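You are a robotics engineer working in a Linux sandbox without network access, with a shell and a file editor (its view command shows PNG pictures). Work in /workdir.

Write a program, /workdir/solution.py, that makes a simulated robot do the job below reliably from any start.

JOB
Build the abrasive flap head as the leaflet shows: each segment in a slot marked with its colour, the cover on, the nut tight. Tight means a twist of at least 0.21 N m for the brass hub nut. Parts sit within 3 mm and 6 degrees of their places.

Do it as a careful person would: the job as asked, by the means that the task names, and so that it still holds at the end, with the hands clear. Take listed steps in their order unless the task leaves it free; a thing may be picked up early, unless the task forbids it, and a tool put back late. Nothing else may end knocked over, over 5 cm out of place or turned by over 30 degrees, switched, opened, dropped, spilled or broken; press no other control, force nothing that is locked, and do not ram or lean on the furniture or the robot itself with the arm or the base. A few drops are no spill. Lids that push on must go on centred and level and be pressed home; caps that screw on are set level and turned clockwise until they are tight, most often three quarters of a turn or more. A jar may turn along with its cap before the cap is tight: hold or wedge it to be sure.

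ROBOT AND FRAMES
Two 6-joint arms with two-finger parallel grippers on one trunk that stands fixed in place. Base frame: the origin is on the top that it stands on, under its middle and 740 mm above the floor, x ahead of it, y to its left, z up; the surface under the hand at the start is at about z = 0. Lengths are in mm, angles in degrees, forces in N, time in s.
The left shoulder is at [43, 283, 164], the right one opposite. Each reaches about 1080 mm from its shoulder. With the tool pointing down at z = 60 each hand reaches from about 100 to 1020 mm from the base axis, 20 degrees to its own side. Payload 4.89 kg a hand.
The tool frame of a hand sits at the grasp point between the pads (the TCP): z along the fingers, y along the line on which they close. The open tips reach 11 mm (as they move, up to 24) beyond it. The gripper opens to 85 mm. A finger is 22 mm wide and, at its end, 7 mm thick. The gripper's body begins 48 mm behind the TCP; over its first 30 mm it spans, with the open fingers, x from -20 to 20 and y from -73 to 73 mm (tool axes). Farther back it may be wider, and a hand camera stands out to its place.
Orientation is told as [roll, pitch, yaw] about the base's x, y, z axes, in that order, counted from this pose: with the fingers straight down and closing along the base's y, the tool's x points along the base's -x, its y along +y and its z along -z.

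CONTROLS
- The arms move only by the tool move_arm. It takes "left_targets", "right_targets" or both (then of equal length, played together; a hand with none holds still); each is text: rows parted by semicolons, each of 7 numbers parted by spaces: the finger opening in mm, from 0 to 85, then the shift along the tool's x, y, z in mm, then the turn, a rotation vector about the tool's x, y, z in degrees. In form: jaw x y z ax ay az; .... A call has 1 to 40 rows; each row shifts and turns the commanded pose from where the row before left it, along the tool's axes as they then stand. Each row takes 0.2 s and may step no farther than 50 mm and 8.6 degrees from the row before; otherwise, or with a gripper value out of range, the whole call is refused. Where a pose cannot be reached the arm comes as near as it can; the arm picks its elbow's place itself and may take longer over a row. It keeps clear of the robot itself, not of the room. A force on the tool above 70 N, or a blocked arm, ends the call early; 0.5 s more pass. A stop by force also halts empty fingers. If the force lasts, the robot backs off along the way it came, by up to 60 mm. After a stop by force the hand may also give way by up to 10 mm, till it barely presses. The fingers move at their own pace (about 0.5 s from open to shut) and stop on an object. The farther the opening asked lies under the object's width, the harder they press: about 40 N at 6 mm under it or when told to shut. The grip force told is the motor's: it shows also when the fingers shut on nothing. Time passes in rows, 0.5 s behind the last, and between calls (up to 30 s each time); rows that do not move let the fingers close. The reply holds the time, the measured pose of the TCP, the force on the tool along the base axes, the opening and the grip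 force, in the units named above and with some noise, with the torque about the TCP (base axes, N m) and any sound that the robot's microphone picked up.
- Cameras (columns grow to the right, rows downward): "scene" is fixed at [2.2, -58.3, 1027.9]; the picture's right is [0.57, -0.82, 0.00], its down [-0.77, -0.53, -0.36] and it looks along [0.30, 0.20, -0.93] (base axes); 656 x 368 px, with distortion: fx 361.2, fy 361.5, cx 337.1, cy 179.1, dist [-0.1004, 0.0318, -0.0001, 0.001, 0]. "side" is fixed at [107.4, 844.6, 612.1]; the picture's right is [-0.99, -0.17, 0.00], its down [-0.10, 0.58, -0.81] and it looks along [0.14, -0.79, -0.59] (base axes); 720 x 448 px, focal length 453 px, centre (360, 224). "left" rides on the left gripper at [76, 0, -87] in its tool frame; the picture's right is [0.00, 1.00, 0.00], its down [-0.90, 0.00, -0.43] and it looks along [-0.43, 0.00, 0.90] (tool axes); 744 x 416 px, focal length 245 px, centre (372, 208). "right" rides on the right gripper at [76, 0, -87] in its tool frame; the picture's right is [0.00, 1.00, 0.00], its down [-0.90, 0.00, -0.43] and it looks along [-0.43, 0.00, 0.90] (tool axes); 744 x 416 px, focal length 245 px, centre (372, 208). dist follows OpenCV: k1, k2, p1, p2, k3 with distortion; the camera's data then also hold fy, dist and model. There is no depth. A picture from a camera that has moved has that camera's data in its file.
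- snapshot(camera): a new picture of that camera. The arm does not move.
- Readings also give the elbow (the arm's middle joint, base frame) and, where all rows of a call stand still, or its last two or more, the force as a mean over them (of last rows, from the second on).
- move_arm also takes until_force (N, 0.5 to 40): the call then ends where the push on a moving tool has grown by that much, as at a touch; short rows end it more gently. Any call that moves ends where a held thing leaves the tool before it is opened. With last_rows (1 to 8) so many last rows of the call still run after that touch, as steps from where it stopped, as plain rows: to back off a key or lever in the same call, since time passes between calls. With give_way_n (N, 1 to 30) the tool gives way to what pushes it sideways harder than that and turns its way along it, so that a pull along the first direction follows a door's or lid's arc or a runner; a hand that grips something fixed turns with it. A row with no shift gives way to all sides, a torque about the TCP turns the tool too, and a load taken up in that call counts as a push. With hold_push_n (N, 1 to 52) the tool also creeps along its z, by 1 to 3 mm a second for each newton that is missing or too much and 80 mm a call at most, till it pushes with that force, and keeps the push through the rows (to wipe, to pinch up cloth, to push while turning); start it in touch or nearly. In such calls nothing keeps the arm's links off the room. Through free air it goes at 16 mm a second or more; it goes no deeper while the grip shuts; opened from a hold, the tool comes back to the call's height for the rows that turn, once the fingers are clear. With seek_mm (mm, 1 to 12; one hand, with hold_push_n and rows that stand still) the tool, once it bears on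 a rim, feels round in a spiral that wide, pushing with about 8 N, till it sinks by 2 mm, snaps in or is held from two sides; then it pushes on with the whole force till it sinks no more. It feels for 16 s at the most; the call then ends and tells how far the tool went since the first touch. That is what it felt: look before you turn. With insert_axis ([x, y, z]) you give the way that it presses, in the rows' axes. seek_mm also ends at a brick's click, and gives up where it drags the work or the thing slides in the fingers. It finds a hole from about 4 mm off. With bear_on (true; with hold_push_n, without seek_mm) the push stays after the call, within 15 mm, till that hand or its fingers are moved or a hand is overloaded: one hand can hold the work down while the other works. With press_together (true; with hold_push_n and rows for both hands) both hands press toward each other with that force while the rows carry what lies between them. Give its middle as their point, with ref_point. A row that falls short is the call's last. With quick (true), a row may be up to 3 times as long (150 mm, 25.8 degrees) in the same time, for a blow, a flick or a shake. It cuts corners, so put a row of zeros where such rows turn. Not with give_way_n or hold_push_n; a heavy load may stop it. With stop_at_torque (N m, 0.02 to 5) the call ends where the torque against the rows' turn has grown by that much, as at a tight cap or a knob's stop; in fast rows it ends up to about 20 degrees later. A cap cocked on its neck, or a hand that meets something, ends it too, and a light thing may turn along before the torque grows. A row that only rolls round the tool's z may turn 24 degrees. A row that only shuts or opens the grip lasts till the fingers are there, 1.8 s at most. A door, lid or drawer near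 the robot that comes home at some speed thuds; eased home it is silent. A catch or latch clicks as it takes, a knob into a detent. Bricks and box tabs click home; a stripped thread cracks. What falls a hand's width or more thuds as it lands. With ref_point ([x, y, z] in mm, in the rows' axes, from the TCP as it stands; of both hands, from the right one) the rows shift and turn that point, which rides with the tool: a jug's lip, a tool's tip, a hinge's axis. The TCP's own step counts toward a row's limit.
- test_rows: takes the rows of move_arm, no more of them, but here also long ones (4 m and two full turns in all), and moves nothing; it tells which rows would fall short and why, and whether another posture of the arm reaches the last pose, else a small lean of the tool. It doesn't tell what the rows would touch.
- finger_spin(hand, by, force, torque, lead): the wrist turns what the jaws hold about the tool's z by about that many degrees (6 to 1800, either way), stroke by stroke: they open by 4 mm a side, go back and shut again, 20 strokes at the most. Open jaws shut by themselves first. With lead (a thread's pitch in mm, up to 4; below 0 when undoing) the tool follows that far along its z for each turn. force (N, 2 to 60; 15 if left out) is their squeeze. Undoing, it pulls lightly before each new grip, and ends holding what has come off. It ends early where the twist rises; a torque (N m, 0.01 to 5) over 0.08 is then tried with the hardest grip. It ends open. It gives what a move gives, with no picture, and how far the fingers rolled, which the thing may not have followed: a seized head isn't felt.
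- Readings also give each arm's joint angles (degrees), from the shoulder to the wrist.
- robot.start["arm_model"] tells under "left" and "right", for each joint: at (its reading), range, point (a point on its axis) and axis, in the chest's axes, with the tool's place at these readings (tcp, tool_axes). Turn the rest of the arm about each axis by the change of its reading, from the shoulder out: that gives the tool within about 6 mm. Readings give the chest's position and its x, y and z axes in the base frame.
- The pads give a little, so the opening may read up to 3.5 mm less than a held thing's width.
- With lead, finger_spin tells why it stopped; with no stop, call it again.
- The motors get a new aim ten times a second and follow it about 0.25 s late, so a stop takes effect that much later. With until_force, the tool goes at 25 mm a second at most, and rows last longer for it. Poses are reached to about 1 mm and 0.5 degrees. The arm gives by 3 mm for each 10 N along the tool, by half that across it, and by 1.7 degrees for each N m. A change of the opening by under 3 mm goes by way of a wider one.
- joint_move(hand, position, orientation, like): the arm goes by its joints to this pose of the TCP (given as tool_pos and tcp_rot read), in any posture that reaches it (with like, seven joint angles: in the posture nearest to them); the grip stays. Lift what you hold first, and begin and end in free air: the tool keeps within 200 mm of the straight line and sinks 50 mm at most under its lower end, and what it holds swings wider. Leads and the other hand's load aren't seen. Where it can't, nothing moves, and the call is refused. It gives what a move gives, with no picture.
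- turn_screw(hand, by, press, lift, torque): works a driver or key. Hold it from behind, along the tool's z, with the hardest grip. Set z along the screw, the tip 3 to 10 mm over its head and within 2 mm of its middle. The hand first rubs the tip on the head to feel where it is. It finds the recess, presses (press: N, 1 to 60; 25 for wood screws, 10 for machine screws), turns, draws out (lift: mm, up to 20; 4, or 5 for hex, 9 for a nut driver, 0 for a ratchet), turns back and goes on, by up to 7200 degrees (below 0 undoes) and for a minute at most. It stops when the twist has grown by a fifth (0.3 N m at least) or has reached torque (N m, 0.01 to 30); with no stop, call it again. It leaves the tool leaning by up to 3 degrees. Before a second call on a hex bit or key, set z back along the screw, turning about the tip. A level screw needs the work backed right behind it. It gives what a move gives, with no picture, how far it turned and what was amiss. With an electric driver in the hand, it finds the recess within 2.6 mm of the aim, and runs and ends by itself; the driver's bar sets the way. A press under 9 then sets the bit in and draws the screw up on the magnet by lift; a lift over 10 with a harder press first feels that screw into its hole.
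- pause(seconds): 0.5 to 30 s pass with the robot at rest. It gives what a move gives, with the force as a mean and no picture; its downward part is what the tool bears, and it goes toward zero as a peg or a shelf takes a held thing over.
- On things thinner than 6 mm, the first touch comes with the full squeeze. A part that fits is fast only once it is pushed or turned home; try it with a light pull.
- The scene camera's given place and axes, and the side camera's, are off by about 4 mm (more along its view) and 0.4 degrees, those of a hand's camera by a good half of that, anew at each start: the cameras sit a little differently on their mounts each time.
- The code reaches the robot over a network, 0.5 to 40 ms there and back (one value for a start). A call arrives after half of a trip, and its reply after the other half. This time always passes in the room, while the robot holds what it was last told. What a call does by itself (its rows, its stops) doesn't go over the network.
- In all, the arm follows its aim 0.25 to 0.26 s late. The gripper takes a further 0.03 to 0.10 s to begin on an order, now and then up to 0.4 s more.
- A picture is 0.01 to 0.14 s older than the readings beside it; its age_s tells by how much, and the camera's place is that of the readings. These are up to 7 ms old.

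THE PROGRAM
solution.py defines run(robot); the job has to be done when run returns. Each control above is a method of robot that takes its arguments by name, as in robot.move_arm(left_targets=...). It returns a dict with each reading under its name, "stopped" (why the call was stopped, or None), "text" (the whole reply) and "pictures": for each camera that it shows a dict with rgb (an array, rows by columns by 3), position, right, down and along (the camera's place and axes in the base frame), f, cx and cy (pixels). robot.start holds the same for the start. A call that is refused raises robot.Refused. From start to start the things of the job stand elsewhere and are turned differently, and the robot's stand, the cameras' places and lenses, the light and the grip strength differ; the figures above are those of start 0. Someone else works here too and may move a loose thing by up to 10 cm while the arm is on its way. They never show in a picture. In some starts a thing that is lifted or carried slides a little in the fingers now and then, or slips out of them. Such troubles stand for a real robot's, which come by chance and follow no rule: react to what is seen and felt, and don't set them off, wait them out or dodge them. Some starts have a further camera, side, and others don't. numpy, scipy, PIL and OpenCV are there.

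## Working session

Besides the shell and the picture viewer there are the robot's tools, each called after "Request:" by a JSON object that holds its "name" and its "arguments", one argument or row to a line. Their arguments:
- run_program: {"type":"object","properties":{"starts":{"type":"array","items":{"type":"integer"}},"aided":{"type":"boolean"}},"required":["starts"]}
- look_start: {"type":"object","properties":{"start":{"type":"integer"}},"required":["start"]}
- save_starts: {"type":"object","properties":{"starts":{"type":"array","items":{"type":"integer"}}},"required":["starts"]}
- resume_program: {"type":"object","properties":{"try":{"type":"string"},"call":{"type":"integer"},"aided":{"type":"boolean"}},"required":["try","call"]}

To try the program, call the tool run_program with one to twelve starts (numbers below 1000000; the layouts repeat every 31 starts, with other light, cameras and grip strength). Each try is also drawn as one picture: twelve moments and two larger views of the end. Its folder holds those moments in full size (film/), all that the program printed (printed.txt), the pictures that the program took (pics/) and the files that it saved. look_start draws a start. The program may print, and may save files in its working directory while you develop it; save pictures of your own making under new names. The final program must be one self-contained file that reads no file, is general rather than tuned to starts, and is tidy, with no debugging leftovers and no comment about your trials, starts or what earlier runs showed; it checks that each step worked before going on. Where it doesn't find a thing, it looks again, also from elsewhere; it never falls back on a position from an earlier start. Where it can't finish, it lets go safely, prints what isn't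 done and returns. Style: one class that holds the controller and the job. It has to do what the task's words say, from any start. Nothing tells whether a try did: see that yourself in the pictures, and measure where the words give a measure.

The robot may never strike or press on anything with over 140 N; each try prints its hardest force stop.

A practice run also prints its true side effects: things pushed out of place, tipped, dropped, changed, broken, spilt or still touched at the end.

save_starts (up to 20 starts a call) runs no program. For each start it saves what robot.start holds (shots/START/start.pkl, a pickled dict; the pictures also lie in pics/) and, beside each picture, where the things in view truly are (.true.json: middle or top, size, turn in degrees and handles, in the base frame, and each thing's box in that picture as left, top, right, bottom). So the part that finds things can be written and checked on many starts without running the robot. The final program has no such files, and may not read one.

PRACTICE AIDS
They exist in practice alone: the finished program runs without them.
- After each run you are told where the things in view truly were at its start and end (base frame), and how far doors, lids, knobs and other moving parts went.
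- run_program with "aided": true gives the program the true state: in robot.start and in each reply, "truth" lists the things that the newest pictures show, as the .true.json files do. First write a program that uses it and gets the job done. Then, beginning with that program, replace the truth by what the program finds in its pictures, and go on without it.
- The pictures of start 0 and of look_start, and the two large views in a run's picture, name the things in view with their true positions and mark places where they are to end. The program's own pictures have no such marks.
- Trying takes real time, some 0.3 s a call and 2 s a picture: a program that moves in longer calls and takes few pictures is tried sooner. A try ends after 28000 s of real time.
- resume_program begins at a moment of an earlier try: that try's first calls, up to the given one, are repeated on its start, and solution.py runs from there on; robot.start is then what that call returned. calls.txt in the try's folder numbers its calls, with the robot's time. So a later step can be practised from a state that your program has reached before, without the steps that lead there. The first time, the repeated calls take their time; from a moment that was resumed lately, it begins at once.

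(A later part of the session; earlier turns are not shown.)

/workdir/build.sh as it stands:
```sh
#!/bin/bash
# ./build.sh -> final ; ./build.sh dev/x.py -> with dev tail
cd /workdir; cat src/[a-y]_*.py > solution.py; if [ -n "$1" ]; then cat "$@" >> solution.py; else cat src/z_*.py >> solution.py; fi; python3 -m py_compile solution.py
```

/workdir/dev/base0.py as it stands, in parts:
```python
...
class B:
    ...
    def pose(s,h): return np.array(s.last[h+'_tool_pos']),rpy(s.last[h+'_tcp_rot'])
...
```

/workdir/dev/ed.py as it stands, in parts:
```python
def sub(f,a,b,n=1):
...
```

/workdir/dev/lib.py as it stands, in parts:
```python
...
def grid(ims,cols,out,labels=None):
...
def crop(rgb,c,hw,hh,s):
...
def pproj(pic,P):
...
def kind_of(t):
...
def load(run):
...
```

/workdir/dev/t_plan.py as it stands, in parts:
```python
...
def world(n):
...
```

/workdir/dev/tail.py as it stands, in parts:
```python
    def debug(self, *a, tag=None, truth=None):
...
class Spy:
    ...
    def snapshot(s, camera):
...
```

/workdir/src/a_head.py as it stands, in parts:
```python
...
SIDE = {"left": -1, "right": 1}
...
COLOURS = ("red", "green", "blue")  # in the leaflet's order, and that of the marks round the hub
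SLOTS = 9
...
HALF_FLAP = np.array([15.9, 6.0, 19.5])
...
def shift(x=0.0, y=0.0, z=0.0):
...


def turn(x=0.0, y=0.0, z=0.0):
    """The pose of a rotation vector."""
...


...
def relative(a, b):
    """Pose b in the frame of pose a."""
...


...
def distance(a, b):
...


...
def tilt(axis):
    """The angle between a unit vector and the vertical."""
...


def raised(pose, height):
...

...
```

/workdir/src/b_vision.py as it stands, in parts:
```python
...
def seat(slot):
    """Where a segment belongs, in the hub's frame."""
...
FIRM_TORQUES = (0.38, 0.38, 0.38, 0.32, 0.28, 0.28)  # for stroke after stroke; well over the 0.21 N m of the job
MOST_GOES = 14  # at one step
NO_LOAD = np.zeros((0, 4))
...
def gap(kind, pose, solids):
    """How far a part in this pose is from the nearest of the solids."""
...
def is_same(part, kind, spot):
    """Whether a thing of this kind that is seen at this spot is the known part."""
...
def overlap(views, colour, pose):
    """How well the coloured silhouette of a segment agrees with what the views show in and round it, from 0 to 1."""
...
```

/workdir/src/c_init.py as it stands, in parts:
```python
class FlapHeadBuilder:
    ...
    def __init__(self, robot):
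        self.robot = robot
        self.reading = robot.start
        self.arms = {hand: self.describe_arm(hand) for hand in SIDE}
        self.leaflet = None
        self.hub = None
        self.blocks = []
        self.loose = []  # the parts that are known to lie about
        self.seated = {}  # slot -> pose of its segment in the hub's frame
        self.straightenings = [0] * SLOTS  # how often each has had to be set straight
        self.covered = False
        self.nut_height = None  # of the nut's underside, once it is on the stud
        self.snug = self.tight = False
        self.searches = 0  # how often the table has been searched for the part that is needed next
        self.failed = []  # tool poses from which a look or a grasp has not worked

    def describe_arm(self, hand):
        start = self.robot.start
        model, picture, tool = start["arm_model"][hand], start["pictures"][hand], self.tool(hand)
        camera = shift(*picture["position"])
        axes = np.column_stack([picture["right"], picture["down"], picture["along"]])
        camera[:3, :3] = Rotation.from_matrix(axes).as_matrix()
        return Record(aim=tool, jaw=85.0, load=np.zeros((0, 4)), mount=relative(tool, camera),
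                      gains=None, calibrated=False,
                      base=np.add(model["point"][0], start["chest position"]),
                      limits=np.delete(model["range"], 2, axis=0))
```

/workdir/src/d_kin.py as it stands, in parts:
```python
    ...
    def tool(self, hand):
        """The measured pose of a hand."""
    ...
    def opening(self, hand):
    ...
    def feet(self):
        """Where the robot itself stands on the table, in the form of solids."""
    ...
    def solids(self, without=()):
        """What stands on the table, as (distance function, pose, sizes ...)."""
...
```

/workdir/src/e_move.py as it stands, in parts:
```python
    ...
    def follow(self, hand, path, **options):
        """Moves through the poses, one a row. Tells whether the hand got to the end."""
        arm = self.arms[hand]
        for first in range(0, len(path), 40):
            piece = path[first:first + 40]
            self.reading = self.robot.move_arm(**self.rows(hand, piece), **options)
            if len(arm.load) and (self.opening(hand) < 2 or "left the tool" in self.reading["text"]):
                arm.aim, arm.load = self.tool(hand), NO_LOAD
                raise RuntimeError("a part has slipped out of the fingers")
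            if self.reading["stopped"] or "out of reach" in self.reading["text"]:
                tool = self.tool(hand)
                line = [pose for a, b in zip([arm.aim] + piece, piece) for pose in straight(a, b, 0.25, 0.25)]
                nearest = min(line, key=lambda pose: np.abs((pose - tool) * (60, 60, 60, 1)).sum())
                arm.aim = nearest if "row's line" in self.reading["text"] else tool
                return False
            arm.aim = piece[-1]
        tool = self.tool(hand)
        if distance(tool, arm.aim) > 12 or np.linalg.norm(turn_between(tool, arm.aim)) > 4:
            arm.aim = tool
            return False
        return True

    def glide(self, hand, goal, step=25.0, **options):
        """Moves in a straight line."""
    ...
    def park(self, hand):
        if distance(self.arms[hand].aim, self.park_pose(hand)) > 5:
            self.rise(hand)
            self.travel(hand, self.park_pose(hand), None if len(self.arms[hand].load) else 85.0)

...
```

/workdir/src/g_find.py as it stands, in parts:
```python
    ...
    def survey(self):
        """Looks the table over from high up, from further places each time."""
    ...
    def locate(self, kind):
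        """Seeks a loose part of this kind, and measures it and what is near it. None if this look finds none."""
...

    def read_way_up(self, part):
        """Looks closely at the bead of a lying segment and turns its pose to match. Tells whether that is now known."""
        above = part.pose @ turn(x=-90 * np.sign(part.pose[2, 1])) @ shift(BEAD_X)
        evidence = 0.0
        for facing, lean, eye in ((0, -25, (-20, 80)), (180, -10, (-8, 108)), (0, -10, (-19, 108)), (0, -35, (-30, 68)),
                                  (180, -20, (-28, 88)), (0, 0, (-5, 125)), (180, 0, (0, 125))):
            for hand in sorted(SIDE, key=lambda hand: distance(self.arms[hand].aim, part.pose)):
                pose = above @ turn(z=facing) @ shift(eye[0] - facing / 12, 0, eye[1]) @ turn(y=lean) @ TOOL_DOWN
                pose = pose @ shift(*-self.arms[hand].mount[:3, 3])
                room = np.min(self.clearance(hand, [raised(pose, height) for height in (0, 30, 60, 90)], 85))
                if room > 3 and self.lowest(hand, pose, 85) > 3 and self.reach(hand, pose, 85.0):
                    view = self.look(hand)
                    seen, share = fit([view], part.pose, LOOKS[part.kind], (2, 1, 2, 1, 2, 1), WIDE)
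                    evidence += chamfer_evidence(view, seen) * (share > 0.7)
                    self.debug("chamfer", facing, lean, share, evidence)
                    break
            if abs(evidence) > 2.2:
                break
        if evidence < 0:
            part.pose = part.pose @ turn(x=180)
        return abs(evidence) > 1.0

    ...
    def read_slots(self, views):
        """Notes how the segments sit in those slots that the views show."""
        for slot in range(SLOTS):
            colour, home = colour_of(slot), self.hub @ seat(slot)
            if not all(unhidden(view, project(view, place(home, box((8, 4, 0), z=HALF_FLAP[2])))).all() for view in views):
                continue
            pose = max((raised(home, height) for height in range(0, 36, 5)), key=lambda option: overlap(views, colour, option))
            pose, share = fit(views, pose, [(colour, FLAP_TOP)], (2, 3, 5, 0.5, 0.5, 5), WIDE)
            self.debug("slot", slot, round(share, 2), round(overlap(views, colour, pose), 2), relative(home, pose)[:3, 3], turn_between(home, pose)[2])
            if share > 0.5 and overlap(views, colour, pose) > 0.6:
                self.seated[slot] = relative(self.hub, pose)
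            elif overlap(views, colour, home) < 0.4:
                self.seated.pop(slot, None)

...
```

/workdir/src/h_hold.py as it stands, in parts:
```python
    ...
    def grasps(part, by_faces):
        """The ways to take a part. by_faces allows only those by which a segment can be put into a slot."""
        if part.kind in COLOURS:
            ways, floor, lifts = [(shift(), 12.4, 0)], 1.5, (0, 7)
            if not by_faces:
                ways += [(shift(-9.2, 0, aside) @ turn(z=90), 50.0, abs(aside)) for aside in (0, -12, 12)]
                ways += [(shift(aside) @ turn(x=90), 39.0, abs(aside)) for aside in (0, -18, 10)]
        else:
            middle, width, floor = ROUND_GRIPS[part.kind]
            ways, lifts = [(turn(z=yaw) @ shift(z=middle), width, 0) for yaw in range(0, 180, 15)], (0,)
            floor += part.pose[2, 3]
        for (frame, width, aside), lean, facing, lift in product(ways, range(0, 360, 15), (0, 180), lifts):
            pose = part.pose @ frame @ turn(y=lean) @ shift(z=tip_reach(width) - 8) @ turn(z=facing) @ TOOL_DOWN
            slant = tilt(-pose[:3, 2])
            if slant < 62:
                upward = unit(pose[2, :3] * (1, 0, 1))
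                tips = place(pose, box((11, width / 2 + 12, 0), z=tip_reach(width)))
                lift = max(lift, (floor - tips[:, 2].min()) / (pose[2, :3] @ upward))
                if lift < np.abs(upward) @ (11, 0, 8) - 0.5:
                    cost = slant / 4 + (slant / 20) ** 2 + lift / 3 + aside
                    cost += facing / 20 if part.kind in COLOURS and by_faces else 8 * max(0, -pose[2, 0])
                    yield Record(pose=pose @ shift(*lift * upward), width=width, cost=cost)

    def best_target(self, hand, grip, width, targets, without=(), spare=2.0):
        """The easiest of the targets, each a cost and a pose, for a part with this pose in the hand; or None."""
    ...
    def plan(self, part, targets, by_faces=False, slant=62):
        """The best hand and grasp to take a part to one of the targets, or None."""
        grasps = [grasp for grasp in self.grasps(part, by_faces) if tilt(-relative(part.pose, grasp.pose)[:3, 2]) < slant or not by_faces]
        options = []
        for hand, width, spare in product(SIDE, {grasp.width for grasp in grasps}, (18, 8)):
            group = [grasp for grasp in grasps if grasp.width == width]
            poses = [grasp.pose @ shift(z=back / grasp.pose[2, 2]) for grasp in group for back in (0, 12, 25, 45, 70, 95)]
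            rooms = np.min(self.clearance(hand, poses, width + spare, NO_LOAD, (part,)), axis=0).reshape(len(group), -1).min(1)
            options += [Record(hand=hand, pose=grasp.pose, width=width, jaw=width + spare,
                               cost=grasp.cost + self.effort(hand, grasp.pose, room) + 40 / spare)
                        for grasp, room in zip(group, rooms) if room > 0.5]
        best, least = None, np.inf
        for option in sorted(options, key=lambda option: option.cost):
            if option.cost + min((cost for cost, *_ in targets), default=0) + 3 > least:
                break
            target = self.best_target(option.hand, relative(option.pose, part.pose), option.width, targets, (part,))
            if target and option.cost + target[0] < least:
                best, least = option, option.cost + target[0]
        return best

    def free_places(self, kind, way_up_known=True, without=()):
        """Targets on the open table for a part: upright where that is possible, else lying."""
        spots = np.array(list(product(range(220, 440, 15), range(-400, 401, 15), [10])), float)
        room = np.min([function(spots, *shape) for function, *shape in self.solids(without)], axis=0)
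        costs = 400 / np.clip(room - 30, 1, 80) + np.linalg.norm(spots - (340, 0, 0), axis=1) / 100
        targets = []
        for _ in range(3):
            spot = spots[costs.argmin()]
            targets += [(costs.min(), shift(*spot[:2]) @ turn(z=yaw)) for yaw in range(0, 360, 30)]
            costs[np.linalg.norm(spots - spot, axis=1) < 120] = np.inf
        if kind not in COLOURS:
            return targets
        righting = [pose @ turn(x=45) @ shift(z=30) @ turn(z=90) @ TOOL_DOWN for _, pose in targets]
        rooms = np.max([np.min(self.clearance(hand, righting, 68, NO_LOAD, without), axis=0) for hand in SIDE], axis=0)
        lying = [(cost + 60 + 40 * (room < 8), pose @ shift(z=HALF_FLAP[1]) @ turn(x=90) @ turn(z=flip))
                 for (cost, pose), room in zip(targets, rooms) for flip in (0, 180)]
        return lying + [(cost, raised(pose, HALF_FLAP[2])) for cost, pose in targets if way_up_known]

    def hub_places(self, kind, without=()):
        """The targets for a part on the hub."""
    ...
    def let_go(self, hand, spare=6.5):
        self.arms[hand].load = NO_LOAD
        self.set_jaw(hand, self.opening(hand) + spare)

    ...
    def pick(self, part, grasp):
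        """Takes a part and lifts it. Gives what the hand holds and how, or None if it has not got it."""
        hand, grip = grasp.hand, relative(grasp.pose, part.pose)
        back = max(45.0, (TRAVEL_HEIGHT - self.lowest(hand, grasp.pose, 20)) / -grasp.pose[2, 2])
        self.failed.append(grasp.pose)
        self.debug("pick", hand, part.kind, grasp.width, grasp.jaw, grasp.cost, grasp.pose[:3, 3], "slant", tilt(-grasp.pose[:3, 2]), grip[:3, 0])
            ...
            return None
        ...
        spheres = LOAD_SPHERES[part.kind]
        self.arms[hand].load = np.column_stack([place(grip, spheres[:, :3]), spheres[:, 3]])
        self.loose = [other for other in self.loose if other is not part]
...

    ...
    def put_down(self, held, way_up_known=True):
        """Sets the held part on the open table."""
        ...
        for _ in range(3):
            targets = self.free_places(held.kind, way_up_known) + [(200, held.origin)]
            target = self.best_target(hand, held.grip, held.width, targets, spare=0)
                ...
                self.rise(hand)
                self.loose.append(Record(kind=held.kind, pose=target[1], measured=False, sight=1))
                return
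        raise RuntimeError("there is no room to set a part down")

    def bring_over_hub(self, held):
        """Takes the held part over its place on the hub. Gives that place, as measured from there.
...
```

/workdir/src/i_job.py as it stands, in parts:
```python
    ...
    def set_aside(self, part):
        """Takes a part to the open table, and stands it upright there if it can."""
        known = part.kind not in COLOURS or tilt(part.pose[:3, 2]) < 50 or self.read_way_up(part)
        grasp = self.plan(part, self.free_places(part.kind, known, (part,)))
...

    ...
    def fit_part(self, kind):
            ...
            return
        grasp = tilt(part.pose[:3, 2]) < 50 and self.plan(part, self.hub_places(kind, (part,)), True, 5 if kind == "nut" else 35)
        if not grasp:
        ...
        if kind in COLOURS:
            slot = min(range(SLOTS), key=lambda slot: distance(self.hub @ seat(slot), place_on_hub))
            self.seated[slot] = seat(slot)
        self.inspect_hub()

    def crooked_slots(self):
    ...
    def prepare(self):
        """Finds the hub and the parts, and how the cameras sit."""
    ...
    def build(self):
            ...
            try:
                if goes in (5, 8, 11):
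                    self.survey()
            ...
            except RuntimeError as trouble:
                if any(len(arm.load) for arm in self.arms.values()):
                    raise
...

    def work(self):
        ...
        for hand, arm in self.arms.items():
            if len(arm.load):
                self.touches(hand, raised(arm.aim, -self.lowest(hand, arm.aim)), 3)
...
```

```bash
cd /workdir && cp -r src src_v3 && python3 - <<'E'
exec(open('dev/ed.py').read())
# doubt about way up after a drop
sub('c_init.py',"        self.seated = {}","        self.trusted = {}  # colour of which one has fallen -> the segments that are still known to be the right way up\n        self.seated = {}")
sub('c_init.py',"        self.straightenings =","        self.last_slot = None  # the one that a hand has last worked at\n        self.straightenings =")
sub('c_init.py',"load=np.zeros((0, 4)), mount","carries=None, load=NO_LOAD, mount")
sub('e_move.py',"""            if len(arm.load) and (self.opening(hand) < 2 or "left the tool" in self.reading["text"]):
                arm.aim, arm.load = self.tool(hand), NO_LOAD
""","""            if arm.carries and (self.opening(hand) < 2 or "left the tool" in self.reading["text"]):
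                if arm.carries in COLOURS:
                    self.trusted[arm.carries] = [part for part in self.loose if self.is_upright(part)]
                arm.aim, arm.carries, arm.load = self.tool(hand), None, NO_LOAD
""")
sub('e_move.py',"None if len(self.arms[hand].load) else 85.0","None if self.arms[hand].carries else 85.0")
sub('h_hold.py',"        self.arms[hand].load = NO_LOAD\n","        self.arms[hand].carries, self.arms[hand].load = None, NO_LOAD\n")
sub('h_hold.py',"        self.arms[hand].load = np.column_stack","        self.arms[hand].carries = part.kind\n        self.arms[hand].load = np.column_stack")
sub('i_job.py',"any(len(arm.load) for arm","any(arm.carries for arm")
sub('i_job.py',"            if len(arm.load):","            if arm.carries:")
sub('g_find.py',"    def read_way_up(self, part):",'''    def is_upright(self, part):
        """Whether a part is known to stand the right way up. A segment that has fallen may stand on its head."""
        trusted = self.trusted.get(part.kind, [part])
        return tilt(part.pose[:3, 2]) < 50 and any(is_same(other, part.kind, part.pose[:3, 3]) for other in trusted)

    def read_way_up(self, part):''')
sub('i_job.py',"known = part.kind not in COLOURS or tilt(part.pose[:3, 2]) < 50 or self.read_way_up(part)",
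 "known = part.kind not in COLOURS or self.is_upright(part) or abs(part.pose[2, 1]) > 0.6 and self.read_way_up(part)")
sub('i_job.py','''"""Takes a part to the open table, and stands it upright there if it can."""''','''"""Takes a part to the open table. Stands it upright there if it can, else lays it on its side."""''')
sub('i_job.py',"grasp = tilt(part.pose[:3, 2]) < 50 and self.plan","grasp = self.is_upright(part) and self.plan")
sub('h_hold.py',"""                ways += [(shift(-9.2, 0, aside) @ turn(z=90), 50.0, abs(aside)) for aside in (0, -12, 12)]
                ways += [(shift(aside) @ turn(x=90), 39.0, abs(aside)) for aside in (0, -18, 10)]
""","""                ways += [(shift(-9.2, y, z) @ turn(z=90), 50.0, abs(3 * y + z)) for y, z in ((0, 0), (0, -12), (0, 12), (-9, 0), (9, 0))]
                ways += [(shift(x, y) @ turn(x=90), 39.0, abs(3 * y + x)) for x, y in ((0, 0), (-18, 0), (10, 0), (0, -9), (0, 9))]
""")
sub('h_hold.py',"return lying + [(cost, raised(pose, HALF_FLAP[2])) for cost, pose in targets if way_up_known]",
 "return lying + [(cost + (0 if way_up_known else 170), raised(pose, HALF_FLAP[2])) for cost, pose in targets]")
sub('h_hold.py',"[(200, held.origin)]","[(300, held.origin)]")
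sub('h_hold.py',"""measured=False, sight=1))
                return
""","""measured=False, sight=1))
                if way_up_known and held.kind in self.trusted:
                    self.trusted[held.kind].append(self.loose[-1])
                return
""")
sub('g_find.py',"elif overlap(views, colour, home) < 0.4:","elif overlap(views, colour, home) < 0.4 and slot in (self.last_slot, *self.crooked_slots()):")
sub('i_job.py',"""            slot = min(range(SLOTS), key=lambda slot: distance(self.hub @ seat(slot), place_on_hub))
            self.seated[slot] = seat(slot)
""","""            self.last_slot = min(range(SLOTS), key=lambda slot: distance(self.hub @ seat(slot), place_on_hub))
            self.seated[self.last_slot] = seat(self.last_slot)
""")
sub('b_vision.py',"MOST_GOES = 14","MOST_GOES = 20")
sub('i_job.py',"if goes in (5, 8, 11):","if goes in range(5, MOST_GOES, 3):")
E
grep -n "load" src/*.py | cut -c1-160; ./build.sh dev/tail.py; cat dev/t_plan.py
```

```text
src/c_init.py:29:        return Record(aim=tool, jaw=85.0, carries=None, load=NO_LOAD, mount=relative(tool, camera),
src/d_kin.py:99:    def clearance(self, hand, poses, jaw=None, load=None, without=(), other=None):
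src/d_kin.py:107:                             arm.load if load is None else load])
src/d_kin.py:133:        """The height of the lowest point of the hand and its load."""
src/d_kin.py:134:        spheres = np.vstack([self.gripper_spheres(self.opening(hand) if jaw is None else jaw), self.arms[hand].load])
src/e_move.py:18:                arm.aim, arm.carries, arm.load = self.tool(hand), None, NO_LOAD
src/f_see.py:10:        spheres = np.vstack([self.gripper_spheres(self.opening(hand))[:-2], arm.load])
src/h_hold.py:93:        self.arms[hand].carries, self.arms[hand].load = None, NO_LOAD
src/h_hold.py:132:        self.arms[hand].load = np.column_stack([place(grip, spheres[:, :3]), spheres[:, 3]])
exec(open('dev/lib.py').read())
from solution import *
import json
def world(n):
    st=pickle.load(open(f'shots/{n}/start.pkl','rb'));b=FlapHeadBuilder(Record(start=st));T={}
    for f in glob.glob(f'shots/{n}/pics/*.true.json'):
        j=json.load(open(f))
        for t in (j if isinstance(j,list) else j['things']):
            if kind_of(t): T[(t['name'],*t['centre'])]=t
    for t in T.values():
        k=kind_of(t);P=shift(*t['centre'][:2])@turn(z=t['yaw'])
        if k=='leaflet': b.leaflet=P@turn(z=90)@shift(-94)
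        elif k=='hub': b.hub=P@turn(z=30)
        elif k=='block': b.blocks.append(Record(pose=P,length=t['size'][0]))
        else: b.loose.append(Record(kind=k,pose=seg_pose(t) if k in COLOURS else P,measured=True,t=t))
    for h in SIDE: b.arms[h].aim=b.park_pose(h)
    return b
if __name__=='__main__':
  for n in [int(a) for a in sys.argv[1:]] or [42 if i==11 else i for i in range(31)]:
    b=world(n);o=[];t0=time.time()
    b.reach=lambda *a:True;b.look=lambda h:h
    for kd in(*COLOURS,'cover','nut'):
        for p in [p for p in b.loose if p.kind==kd]:
            b.failed=[];s=''
            if not b.views_of((*p.pose[:2,3],18),p): s+='NOVIEW '
            g=tilt(p.pose[:3,2])<50 and b.plan(p,b.hub_places(kd),True,5 if kd=='nut' else 35)
            for k in range(3):
                if g: break
                g=b.plan(p,b.free_places(kd,True,(p,)))
                if not g: s+='NOGRASP ';break
                b.loose=[q for q in b.loose if q is not p]
                t=b.best_target(g.hand,relative(g.pose,p.pose),g.width,b.free_places(kd));s+='move(%s w%d s%d c%.0f)'%(g.hand[0],g.width,tilt(-g.pose[:3,2]),g.cost+t[0]);p.pose=t[1]
                g=tilt(p.pose[:3,2])<50 and b.plan(p,b.hub_places(kd),True,5 if kd=='nut' else 35)
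            b.loose=[q for q in b.loose if q is not p]
            if g:
                t=b.best_target(g.hand,relative(g.pose,p.pose),g.width,b.hub_places(kd))
                if kd in COLOURS: k=min(range(9),key=lambda k:distance(b.hub@seat(k),t[1]));b.seated[k]=seat(k)
                sl=tilt(-g.pose[:3,2]);fc=kd in COLOURS and relative(g.pose,p.pose)[0,0]>0
                if sl>1 or fc or g.cost+t[0]>36: s+='%s s%.0f %s c%.0f'%(g.hand[0],sl,'back'*int(fc),g.cost+t[0])
            else: s+='FAIL'
            if s: o.append('%s%s: %s'%(kd,[int(x) for x in p.t['centre'][:2]],s))
    print(n,b.hub[:2,3],len(b.blocks),' | '.join(o),'t%.0f'%(time.time()-t0),flush=True)
```

```bash
cd /workdir && cat > dev/t_lay.py <<'E'
__name__='x';exec(open('dev/t_plan.py').read())
b=world(25);r=np.random.default_rng(0)
for name,P in (('stand',shift(z=19.5)),('tip',shift(z=15.9)@turn(y=90)),('lying',shift(z=6)@turn(x=90))):
  for i in range(6):
    p=Record(kind='red',measured=True,pose=shift(r.uniform(150,420),r.uniform(-350,350))@turn(z=r.uniform(0,360))@P)
    if gap('red',p.pose,b.solids()+b.feet())<3: continue
    t0=time.time();T=b.free_places('red',name=='lying',(p,));g=b.plan(p,T)
    if not g: print(name,'none',p.pose[:2,3],gap('red',p.pose,b.solids()+b.feet()));continue
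    t=b.best_target(g.hand,relative(g.pose,p.pose),g.width,T)
    print(name,p.pose[:2,3],g.hand,g.width,round(g.cost),round(t[0]),'target',t[1][2,:],'%.1fs'%(time.time()-t0))
E
python3 dev/t_lay.py
```

```text
stand [154.46 219.29] left 50.0 50 92 target [ 0. -1.  0.  6.] 3.9s
stand [313.79 160.65] left 50.0 54 84 target [0. 1. 0. 6.] 18.4s
stand [402.47 221.1 ] left 50.0 54 84 target [0. 1. 0. 6.] 19.5s
stand [ 381.5  -326.49] left 50.0 57 92 target [ 0. -1.  0.  6.] 8.9s
stand [197.43 254.23] left 50.0 53 84 target [0. 1. 0. 6.] 10.0s
tip [183.56 119.44] left 39.0 54 85 target [0. 1. 0. 6.] 3.1s
tip [316.15 -81.43] left 39.0 54 92 target [ 0. -1.  0.  6.] 3.4s
tip [414.83 129.88] right 39.0 54 94 target [ 0. -1.  0.  6.] 3.5s
tip [335.88 -77.76] right 39.0 60 94 target [ 0. -1.  0.  6.] 2.0s
tip [344.8   17.75] left 39.0 64 84 target [ 0. -1.  0.  6.] 3.3s
lying [ 310.46 -113.46] left 50.0 40 24 target [ 0.   0.   1.  19.5] 15.9s
lying [172.68 232.85] left 39.0 25 76 target [0. 1. 0. 6.] 7.3s
lying [214.63 263.54] left 50.0 32 24 target [ 0.   0.   1.  19.5] 7.1s
```

```bash
cd /workdir && sed -i 's/default=0) + 3 > least/default=0) + 8 > least/' src/h_hold.py && for f in runs/0{14,16,21,22,23,24,25}_*/printed.txt; do awk -v f=$f '$2=="pick"{k=$4; t=$1; n++} /left the tool|slipped|LOST|lost/{print f, k, t, substr($0,1,90)} END{print f, "picks", n}' $f; done | grep -v "Looking again" | cut -c6-170
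```

```text
014_start28/printed.txt picks 17
014_start5/printed.txt picks 16
014_start9/printed.txt picks 12
016_start0/printed.txt picks 9
016_start1/printed.txt picks 15
016_start2/printed.txt picks 15
016_start3/printed.txt picks 5
016_start4/printed.txt picks 12
016_start5/printed.txt picks 15
016_start6/printed.txt picks 13
016_start7/printed.txt red 99    !! call 80 122.1 stopped in row 4 (left hand): the held thing left the tool; the comman
016_start7/printed.txt red 99 124 lost
016_start7/printed.txt red 99 124 lost
016_start7/printed.txt red 99 124 lost
016_start7/printed.txt red 154    !! call 119 176.1 stopped in row 8 (right hand): the held thing left the tool; the comm
016_start7/printed.txt red 154 182 lost
016_start7/printed.txt red 154 182 lost
016_start7/printed.txt red 154 182 lost
016_start7/printed.txt picks 17
021_start0/printed.txt picks 11
021_start3/printed.txt blue 550    !! call 369 581.2 stopped in row 3 (left hand): the held thing left the tool; the comma
021_start3/printed.txt picks 17
021_start7/printed.txt picks 14
021_start9/printed.txt picks 11
022_start0/printed.txt picks 2
023_start12/printed.txt picks 13
023_start18/printed.txt picks 12
023_start20/printed.txt red 200    !! call 145 226.6 stopped in row 34 (left hand): the held thing left the tool; the comm
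023_start20/printed.txt picks 11
023_start21/printed.txt picks 14
023_start22/printed.txt picks 15
023_start26/printed.txt picks 17
024_start10/printed.txt picks 4
024_start25/printed.txt picks 5
024_start5/printed.txt picks 12
025_start10/printed.txt picks 26
025_start25/printed.txt blue 1380    !! call 818 1416.3 stopped in row 3 (right hand): the held thing left the tool; the com
025_start25/printed.txt blue 1609    !! call 938 1631.9 stopped in row 16 (right hand): the held thing left the tool; the co
025_start25/printed.txt picks 32
025_start5/printed.txt picks 30
```

```bash
cd /workdir && cat dev/resume_fix.py; cat > dev/slip.py <<'E'
class FlapHeadBuilder(FlapHeadBuilder):
    rng = None; drops = 0
    def want_drop(self, kind): return False
    def follow(self, hand, path, **options):
        self.rng = self.rng or np.random.default_rng(int(self.robot.start['left_tool_pos'][0] * 10))
        arm = self.arms[hand]; kind = arm.carries
        if not (kind and len(path) > 5 and not options and traceback.extract_stack()[-2].name == 'travel' and self.want_drop(kind)):
            return super().follow(hand, path, **options)
        spy = self.robot; self.drops += 1
        def move_arm(**k):
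            del spy.move_arm
            rows = k[hand + '_targets'].split('; '); n = self.rng.integers(1, len(rows) - 2)
            rows = rows[:n] + ['60 ' + r.split(' ', 1)[1] for r in rows[n:n + 4]]
            spy.move_arm(**{hand + '_targets': '; '.join(rows)})
            r = spy.move_arm(**{hand + '_targets': '; '.join(['60 0 0 0 0 0 0'] * 12)})
            t = spy.r.snapshot(camera='scene').get('truth', []) + spy.r.snapshot(camera=hand).get('truth', []); spy.n += 2
            key = {'red': 'coarse', 'green': 'medium', 'blue': 'fine', 'cover': 'cover', 'nut': 'nut'}[kind]
            self.debug('DROP', kind, r[hand + '_tool_pos'], {(*x['centre'], x['tilt']) for x in t if key in x['name'] and (x['tilt'] or kind not in COLOURS)})
            return dict(r, text=r['text'] + ' left the tool')
        spy.move_arm = move_arm
        return super().follow(hand, path, **options)
E
cat > dev/exp5.py <<'E'
class FlapHeadBuilder(FlapHeadBuilder):
    def want_drop(self, kind): return True
    def build(self):
        for hand in SIDE:
            self.glide(hand, raised(self.arms[hand].aim, max(0, 400 - self.arms[hand].aim[2, 3])), 40)
        self.prepare()
        for kind in ('cover', 'nut'):
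            bad = 0
            for i in range(6):
                try:
                    part = self.locate(kind)
                    grasp = part and self.plan(part, self.hub_places(kind, (part,)), True, 35)
                    held = grasp and self.pick(part, grasp)
                    if held: self.bring_over_hub(held); self.put_down(held)
                    else: bad += 1
                    if bad == 2: break
                except RuntimeError: self.survey(); self.searches = 0
                self.failed = []
E
./build.sh dev/tail.py dev/slip.py dev/exp5.py
```

```text
def fix_start(robot):
    import pickle
    if not robot.start.get('pictures') or 'left' not in robot.start['pictures'] or 'right' not in robot.start['pictures']:
        robot.start['pictures']={h:robot.snapshot(camera=h)['pictures'][h] for h in SIDE}
```

Request:
{"name": "run_program", "arguments": {
  "starts": [5,9,10,25],
  "aided": true
}}

```text
start 5: the program ran to its end; ended at 300 s after 210 calls; force stops 0; side effects: none; picture: runs/026_start5/film.png
truly, at the start (base frame, mm): slotted hub middle [257.0, 48.0, 40.0], turned -99.0 degrees; coarse abrasive segment middle [251.0, 153.0, 20.0], turned -18.0 degrees; medium abrasive segment middle [130.0, -120.0, 20.0], turned 11.0 degrees; fine abrasive segment middle [432.0, 213.0, 20.0], turned -115.0 degrees; coarse abrasive segment middle [298.0, -85.0, 20.0], turned -50.0 degrees; medium abrasive segment middle [167.0, 33.0, 20.0], turned 84.0 degrees; fine abrasive segment middle [402.0, -46.0, 20.0], turned 139.0 degrees; coarse abrasive segment middle [316.0, 404.0, 20.0], turned 154.0 degrees; medium abrasive segment middle [166.0, -281.0, 20.0], turned -32.0 degrees; fine abrasive segment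 middle [328.0, -299.0, 20.0], turned -155.0 degrees; hub cover middle [402.0, -209.0, 8.0], turned 168.0 degrees; brass hub nut middle [342.0, 262.0, 9.0], turned -131.0 degrees; flap head leaflet middle [569.0, -119.0, 133.0], turned -93.0 degrees
truly, at the end (base frame, mm): slotted hub middle [337.0, 85.0, 40.0], turned -100.0 degrees; coarse abrasive segment middle [251.0, 153.0, 20.0], turned -18.0 degrees; medium abrasive segment middle [130.0, -120.0, 20.0], turned 11.0 degrees; fine abrasive segment middle [432.0, 213.0, 20.0], turned -115.0 degrees; coarse abrasive segment middle [298.0, -85.0, 20.0], turned -50.0 degrees; medium abrasive segment middle [167.0, 33.0, 20.0], turned 84.0 degrees; fine abrasive segment middle [402.0, -46.0, 20.0], turned 139.0 degrees; coarse abrasive segment middle [316.0, 404.0, 20.0], turned 154.0 degrees; medium abrasive segment middle [166.0, -281.0, 20.0], turned -32.0 degrees; fine abrasive segment middle [328.0, -299.0, 20.0], turned -155.0 degrees; hub cover middle [340.0, 14.0, 14.0], turned 108.0 degrees; brass hub nut middle [424.0, -282.0, 16.0], turned 85.0 degrees

start 9: the program ran to its end; ended at 293 s after 191 calls; force stops 0; side effects: none; picture: runs/026_start9/film.png
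truly, at the start (base frame, mm): slotted hub middle [355.0, -199.0, 40.0], turned -171.0 degrees; coarse abrasive segment middle [301.0, 48.0, 20.0], turned -178.0 degrees; medium abrasive segment middle [328.0, -1.0, 20.0], turned -91.0 degrees; fine abrasive segment middle [275.0, 339.0, 20.0], turned -117.0 degrees; coarse abrasive segment middle [210.0, -189.0, 20.0], turned 98.0 degrees; medium abrasive segment middle [325.0, 168.0, 20.0], turned 174.0 degrees; fine abrasive segment middle [225.0, -42.0, 20.0], turned 38.0 degrees; coarse abrasive segment middle [394.0, 134.0, 20.0], turned 168.0 degrees; medium abrasive segment middle [361.0, -363.0, 20.0], turned 169.0 degrees; fine abrasive segment middle [168.0, -250.0, 20.0], turned -135.0 degrees; hub cover middle [140.0, -62.0, 8.0], turned -11.0 degrees; brass hub nut middle [124.0, 99.0, 9.0], turned -85.0 degrees; flap head leaflet middle [560.0, -3.0, 133.0], turned -82.0 degrees; ribbed block middle [230.0, -320.0, 10.0], turned -90.0 degrees
truly, at the end (base frame, mm): slotted hub middle [355.0, -199.0, 40.0], turned -171.0 degrees; coarse abrasive segment middle [301.0, 48.0, 20.0], turned -178.0 degrees; medium abrasive segment middle [328.0, -1.0, 20.0], turned -91.0 degrees; fine abrasive segment middle [275.0, 339.0, 20.0], turned -117.0 degrees; coarse abrasive segment middle [210.0, -189.0, 20.0], turned 98.0 degrees; medium abrasive segment middle [325.0, 168.0, 20.0], turned 174.0 degrees; fine abrasive segment middle [225.0, -42.0, 20.0], turned 38.0 degrees; coarse abrasive segment middle [394.0, 134.0, 20.0], turned 168.0 degrees; medium abrasive segment middle [361.0, -363.0, 20.0], turned 169.0 degrees; fine abrasive segment middle [168.0, -250.0, 20.0], turned -135.0 degrees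; hub cover middle [297.0, -221.0, 16.0], turned -30.0 degrees; brass hub nut middle [368.0, -136.0, 13.0], turned -169.0 degrees

start 10: the program ran to its end; ended at 238 s after 155 calls; force stops 0; side effects: none; picture: runs/026_start10/film.png
truly, at the start (base frame, mm): slotted hub middle [240.0, -42.0, 40.0], turned 90.0 degrees; coarse abrasive segment middle [354.0, 26.0, 20.0], turned -141.0 degrees; medium abrasive segment middle [147.0, -130.0, 20.0], turned -159.0 degrees; fine abrasive segment middle [154.0, 252.0, 20.0], turned 115.0 degrees; coarse abrasive segment middle [132.0, -75.0, 20.0], turned 53.0 degrees; medium abrasive segment middle [156.0, 127.0, 20.0], turned 76.0 degrees; fine abrasive segment middle [320.0, -218.0, 20.0], turned 132.0 degrees; coarse abrasive segment middle [323.0, 198.0, 20.0], turned -12.0 degrees; medium abrasive segment middle [317.0, -354.0, 20.0], turned 94.0 degrees; fine abrasive segment middle [260.0, -184.0, 20.0], turned -14.0 degrees; hub cover middle [390.0, -387.0, 8.0], turned 3.0 degrees; brass hub nut middle [404.0, -225.0, 9.0], turned 134.0 degrees; flap head leaflet middle [587.0, -200.0, 133.0], turned -89.0 degrees; ribbed block middle [254.0, 142.0, 10.0], turned -96.0 degrees
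truly, at the end (base frame, mm): slotted hub middle [240.0, -42.0, 40.0], turned 90.0 degrees; coarse abrasive segment middle [354.0, 26.0, 20.0], turned -141.0 degrees; medium abrasive segment middle [147.0, -130.0, 20.0], turned -159.0 degrees; fine abrasive segment middle [154.0, 252.0, 20.0], turned 115.0 degrees; coarse abrasive segment middle [132.0, -75.0, 20.0], turned 53.0 degrees; medium abrasive segment middle [156.0, 127.0, 20.0], turned 76.0 degrees; fine abrasive segment middle [320.0, -218.0, 20.0], turned 132.0 degrees; coarse abrasive segment middle [323.0, 198.0, 20.0], turned -12.0 degrees; medium abrasive segment middle [317.0, -354.0, 20.0], turned 94.0 degrees; fine abrasive segment middle [260.0, -184.0, 20.0], turned -14.0 degrees; hub cover middle [245.0, -104.0, 16.0], turned 59.0 degrees; brass hub nut middle [287.0, -81.0, 16.0], turned 48.0 degrees

start 25: the program ran to its end; ended at 193 s after 135 calls; force stops 0; side effects: none; picture: runs/026_start25/film.png
truly, at the start (base frame, mm): slotted hub middle [234.0, -36.0, 40.0], turned 65.0 degrees; coarse abrasive segment middle [103.0, 85.0, 20.0], turned 112.0 degrees; medium abrasive segment middle [276.0, -183.0, 20.0], turned 42.0 degrees; fine abrasive segment middle [296.0, 260.0, 20.0], turned 176.0 degrees; coarse abrasive segment middle [368.0, -46.0, 20.0], turned 152.0 degrees; medium abrasive segment middle [332.0, 126.0, 20.0], turned 65.0 degrees; fine abrasive segment middle [330.0, -374.0, 20.0], turned -41.0 degrees; coarse abrasive segment middle [95.0, -88.0, 20.0], turned -130.0 degrees; medium abrasive segment middle [181.0, -203.0, 20.0], turned -40.0 degrees; fine abrasive segment middle [364.0, -163.0, 20.0], turned 80.0 degrees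; hub cover middle [315.0, -261.0, 8.0], turned -153.0 degrees; brass hub nut middle [372.0, 59.0, 9.0], turned -158.0 degrees; flap head leaflet middle [537.0, -202.0, 133.0], turned -91.0 degrees
truly, at the end (base frame, mm): slotted hub middle [234.0, -36.0, 40.0], turned 65.0 degrees; coarse abrasive segment middle [103.0, 85.0, 20.0], turned 112.0 degrees; medium abrasive segment middle [276.0, -183.0, 20.0], turned 42.0 degrees; fine abrasive segment middle [296.0, 260.0, 20.0], turned 176.0 degrees; coarse abrasive segment middle [368.0, -46.0, 20.0], turned 152.0 degrees; medium abrasive segment middle [332.0, 126.0, 20.0], turned 65.0 degrees; fine abrasive segment middle [330.0, -374.0, 20.0], turned -41.0 degrees; coarse abrasive segment middle [95.0, -88.0, 20.0], turned -130.0 degrees; medium abrasive segment middle [181.0, -203.0, 20.0], turned -40.0 degrees; fine abrasive segment middle [364.0, -163.0, 20.0], turned 80.0 degrees; hub cover middle [229.0, -137.0, 8.0], turned -98.0 degrees; brass hub nut middle [274.0, 62.0, 16.0], turned 33.0 degrees
```

```bash
cd /workdir && for s in 5 9 10 25; do echo == $s; grep -E "DROP|measure (cover|nut)|closed|touched|pre |CRASH" runs/026_start$s/printed.txt | cut -c1-120; done
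```

```text
== 5
57 measure cover 1.14 True [402.17, -209.4, -0.0] 0 0
68 pre 0.78 [-0.05, 0.17, -0.0]
73 closed 26.00 32.80 [-0.1, 1.0, 0.1] [-0.25, 0.93, 0.35]
76 DROP cover [331.1, -9.5, 141.6] {(350.0, -64.0, 8.0, 0)}
108 measure cover 1.14 True [350.26, -63.62, -0.0] 0 0
116 pre 0.98 [-0.28, 0.04, -0.0]
121 closed 26.10 33.30 [1.1, 0.0, 0.1] [0.26, -0.4, -0.95]
124 DROP cover [360.4, 133.7, 145.3] {(356.0, -9.0, 8.0, 0)}
145 measure cover 1.13 True [356.04, -9.13, -0.0] 0 0
152 pre 0.96 [0.04, 0.15, 0.0]
157 closed 25.50 32.80 [0.2, 0.8, -0.8] [-0.43, 0.12, -1.25]
160 DROP cover [325.8, 22.5, 141.3] {(345.0, -5.0, 8.0, 0)}
181 measure cover 1.14 True [344.87, -5.03, -0.0] 0 0
191 pre 0.98 [0.06, -0.16, -0.0]
196 closed 25.70 32.70 [0.7, -0.5, 0.5] [1.14, -1.11, -0.05]
199 DROP cover [360.8, 133.4, 146.6] {(357.0, 25.0, 16.0, 16)}
252 measure nut 0.99 True [342.0, 262.18, -0.0] 0 0
259 pre 0.98 [0.25, 0.05, -0.0]
264 closed 31.30 32.20 [-0.2, 0.3, 0.4] [0.01, -0.16, 0.36]
267 DROP nut [368.3, 37.7, 139.8] {(424.0, -282.0, 16.0, 90)}
292 measure nut 0.37 False [308.99, 21.2, 20.47] 16 45
296 measure nut 0.31 False [321.78, 8.73, 3.91] 0 8
296 measure cover 1.04 True [339.82, 16.1, 6.32] 0 13
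== 9
58 measure cover 1.14 True [140.09, -61.66, -0.0] 0 0
66 pre 0.91 [-0.27, -0.04, -0.0]
70 closed 25.70 26.90 [-0.3, -0.3, 0.8] [-0.24, -0.83, -0.25]
74 DROP cover [264.9, -188.3, 140.9] {(252.0, -177.0, 8.0, 0)}
107 measure cover 1.14 True [252.33, -177.07, -0.0] 0 0
114 pre 0.98 [0.05, 0.03, -0.0]
119 closed 25.90 26.80 [-1.0, -0.4, 0.9] [-0.55, -0.2, -1.75]
122 DROP cover [305.7, -227.7, 147.4] {(297.0, -221.0, 16.0, 17)}
181 measure nut 1.06 True [124.17, 99.38, -0.0] 0 0
194 pre 0.96 [-0.28, 0.04, -0.0]
199 closed 31.70 26.70 [-0.1, 0.4, -0.6] [0.63, -0.36, -0.24]
203 DROP nut [394.3, -162.2, 141.2] {(381.0, -140.0, 13.0, 41)}
228 measure nut 0.99 True [378.74, -145.48, 6.32] -3 38
236 pre 0.68 [0.12, 0.21, 0.0]
242 closed 31.20 27.00 [-0.1, -0.4, -0.7] [1.37, -0.21, -0.09]
245 DROP nut [351.6, -173.6, 170.8] {(368.0, -136.0, 13.0, 41)}
== 10
65 measure cover 1.14 True [389.82, -387.24, 0.0] 0 0
72 pre 0.92 [0.16, -0.06, -0.0]
77 closed 25.70 29.20 [0.2, 0.7, 0.9] [0.25, -0.45, -1.15]
80 DROP cover [295.1, -82.4, 143.4] {(311.0, -130.0, 8.0, 0)}
112 measure cover 1.14 True [311.09, -130.08, 0.0] 0 0
120 pre 0.98 [0.08, -0.35, -0.0]
125 closed 25.60 28.30 [0.0, -0.9, 0.0] [-1.62, 0.11, 0.35]
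128 DROP cover [228.0, -97.3, 142.1] {(245.0, -104.0, 16.0, 17)}
180 measure nut 1.08 True [403.79, -225.05, -0.0] 0 0
190 pre 0.89 [0.36, -0.12, -0.0]
195 closed 30.90 28.50 [0.7, 0.4, 0.1] [0.04, -0.35, 0.26]
199 DROP nut [267.8, 4.8, 142.3] {(287.0, -81.0, 16.0, 147)}
== 25
59 measure cover 1.14 True [314.88, -260.9, 0.0] 0 0
67 pre 0.98 [-0.02, -0.27, -0.0]
72 closed 25.10 38.70 [-0.4, -1.0, -0.1] [-0.83, 0.64, -0.15]
75 DROP cover [229.2, -116.6, 141.3] {(229.0, -137.0, 8.0, 180)}
104 measure cover 0.95 True [229.68, -137.08, 11.65] 0 0
111 pre 0.76 [-0.31, 0.46, -0.0]
116 closed 0.00 31.70 [-0.7, -0.6, -0.5] [0.84, -0.18, 0.55]
123 measure cover 0.96 True [229.34, -137.02, 12.35] 0 0
129 pre 0.77 [-0.11, -0.04, -0.0]
133 closed 0.00 30.00 [-0.1, 0.1, -1.0] [0.19, -0.47, 1.1]
140 measure nut 1.14 True [371.74, 58.98, -0.0] 0 0
148 pre 0.77 [-0.16, -0.52, 0.0]
152 closed 31.80 38.40 [-0.6, -0.6, -0.3] [0.66, 0.15, 0.46]
157 DROP nut [427.8, 110.3, 116.8] {(274.0, 62.0, 16.0, 90)}
```

```bash
cd /workdir && cat > dev/v_round.py <<'E'
exec(open('dev/lib.py').read())
ims=[];lab=[]
for f in sorted(glob.glob(f'runs/{sys.argv[1]}*/log.pkl')):
    D=load(f);seen={}
    for i,e in enumerate(D['log']):
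        for t in e['truth']:
            if kind_of(t) in('cover','nut') and t['tilt']>5:
                c=pproj(e['pic'],t['centre']);d=np.linalg.norm(np.array(t['centre'])-e['pic']['position'])
                if 30<c[0]<714 and 30<c[1]<386: seen.setdefault((t['name'],round(t['tilt']/4),round(t['centre'][0]/8)),[]).append((d,i,c,t))
    for k,v in seen.items():
        v.sort(key=lambda x:x[0])
        for d,i,c,t in (v[0],v[len(v)//2],v[-1]):
            h=60*245/d;ims.append(crop(D['log'][i]['pic']['rgb'],c,h,h,75/h)[:149,:149]);lab.append('%s:%d t%d d%d'%(f.split('start')[1][:-8],i,t['tilt'],d))
grid(ims,9,'v_x.png',lab)
E
python3 dev/v_round.py 026
```

```text
(no output)
```

View /workdir/v_x.png

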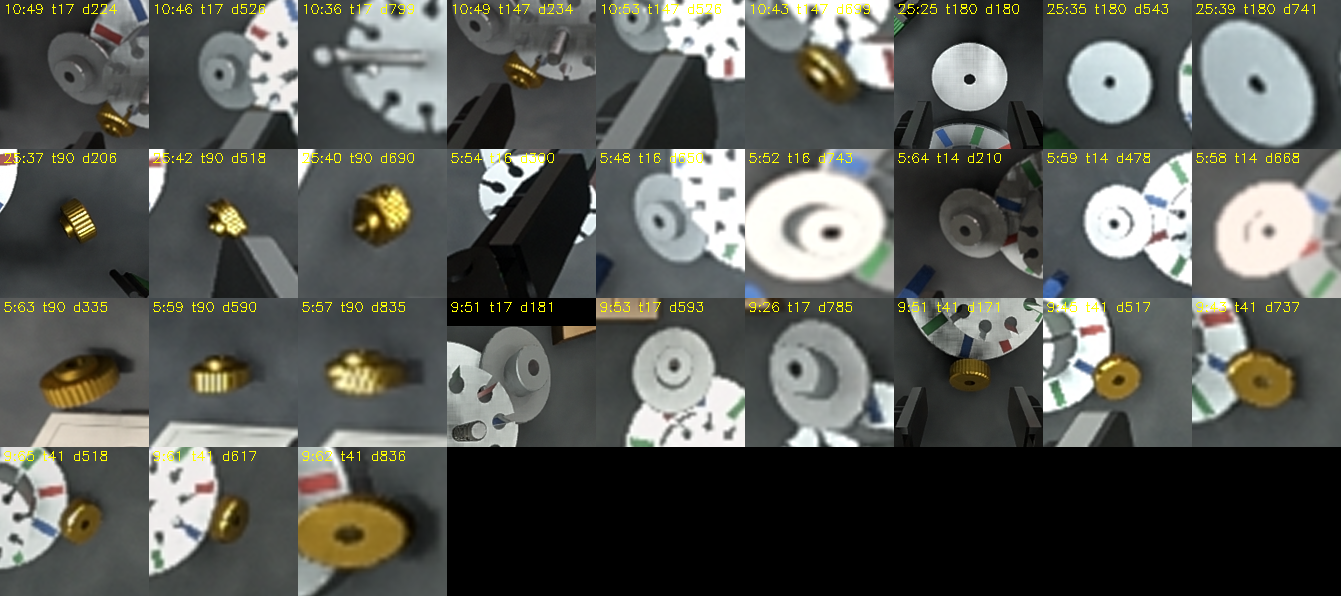

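```bash
cd /workdir && cat > dev/t_hue.py <<'E'
exec(open('dev/lib.py').read())
from solution import *
ims=[]
for f in sorted(glob.glob('runs/026*/log.pkl'))+sorted(glob.glob('runs/023*/log.pkl')):
    D=load(f);N=[];W=[]
    for i,e in enumerate(D['log']):
        g=e['state']['arms'][e['hand']].gains
        if g is None: continue
        hsv=cv2.cvtColor(cv2.GaussianBlur(np.float32(e['pic']['rgb']*g),(0,0),.7),cv2.COLOR_RGB2HSV)
        for t in e['truth']:
            if kind_of(t) in('nut','block'):
                c=pproj(e['pic'],t['centre']).astype(int);r=int(9*245/np.linalg.norm(np.array(t['centre'])-e['pic']['position']))+1
                if 30<c[0]<714 and 30<c[1]<386:
                    p=hsv[c[1]-r:c[1]+r,c[0]-r:c[0]+r].reshape(-1,3);p=p[(p[:,1]>.25)&(p[:,0]>10)&(p[:,0]<80)&(p[:,1]*p[:,2]>7)];(N if kind_of(t)=='nut' else W).append(p)
    print(f[5:-8],*[(k,np.percentile(np.vstack(X)[:,:2],[3,50,97],axis=0).T.round(2).tolist()) for k,X in(('nut',N),('wood',W)) if X])
D=load('026_start25');D2=load('026_start5')
for D,i in((D,37),(D2,63)):
    e=D['log'][i];t=[t for t in e['truth'] if kind_of(t)=='nut'][0];ims.append(crop(e['pic']['rgb'],pproj(e['pic'],t['centre']),32,32,7));print(t)
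grid(ims,2,'v_x.png')
E
python3 dev/t_hue.py
```

```text
026_start10 ('nut', [[34.65, 40.33, 48.03], [0.48, 0.75, 0.98]]) ('wood', [[24.85, 27.43, 30.33], [0.37, 0.5, 0.67]])
026_start25 ('nut', [[34.46, 40.16, 45.27], [0.38, 0.78, 0.98]]) ('wood', [[25.43, 28.1, 30.63], [0.36, 0.51, 0.73]])
026_start5 ('nut', [[35.36, 40.24, 50.33], [0.37, 0.75, 0.97]]) ('wood', [[24.35, 27.19, 30.44], [0.36, 0.5, 0.76]])
026_start9 ('nut', [[34.54, 39.96, 44.5], [0.42, 0.76, 0.98]]) ('wood', [[23.9, 26.6, 30.5], [0.34, 0.42, 0.64]])
023_start12 ('nut', [[33.64, 41.05, 58.73], [0.37, 0.73, 0.99]]) ('wood', [[26.12, 28.52, 31.07], [0.39, 0.48, 0.75]])
023_start18 ('nut', [[34.11, 40.0, 49.1], [0.33, 0.75, 0.96]]) ('wood', [[24.52, 28.05, 30.75], [0.32, 0.5, 0.74]])
023_start20 ('nut', [[32.92, 39.54, 42.69], [0.34, 0.77, 0.97]]) ('wood', [[23.9, 26.95, 29.98], [0.36, 0.5, 0.76]])
023_start21 ('nut', [[34.82, 39.96, 46.67], [0.36, 0.74, 0.96]]) ('wood', [[24.75, 27.46, 29.99], [0.38, 0.51, 0.74]])
023_start22 ('nut', [[33.63, 39.97, 46.5], [0.46, 0.75, 0.98]]) ('wood', [[24.54, 27.79, 30.5], [0.38, 0.51, 0.75]])
023_start26 ('nut', [[33.67, 39.74, 43.63], [0.6, 0.77, 0.97]]) ('wood', [[24.32, 27.97, 30.47], [0.38, 0.51, 0.75]])
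{'name': 'brass hub nut', 'centre': [274.0, 62.0, 16.0], 'size': [32.0, 32.0, 18.0], 'yaw': 33.0, 'tilt': 90, 'foot_top_z': [-1.0, 33.0]}
{'name': 'brass hub nut', 'centre': [424.0, -282.0, 16.0], 'size': [32.0, 32.0, 18.0], 'yaw': 85.0, 'tilt': 90, 'foot_top_z': [-1.0, 34.0]}
```

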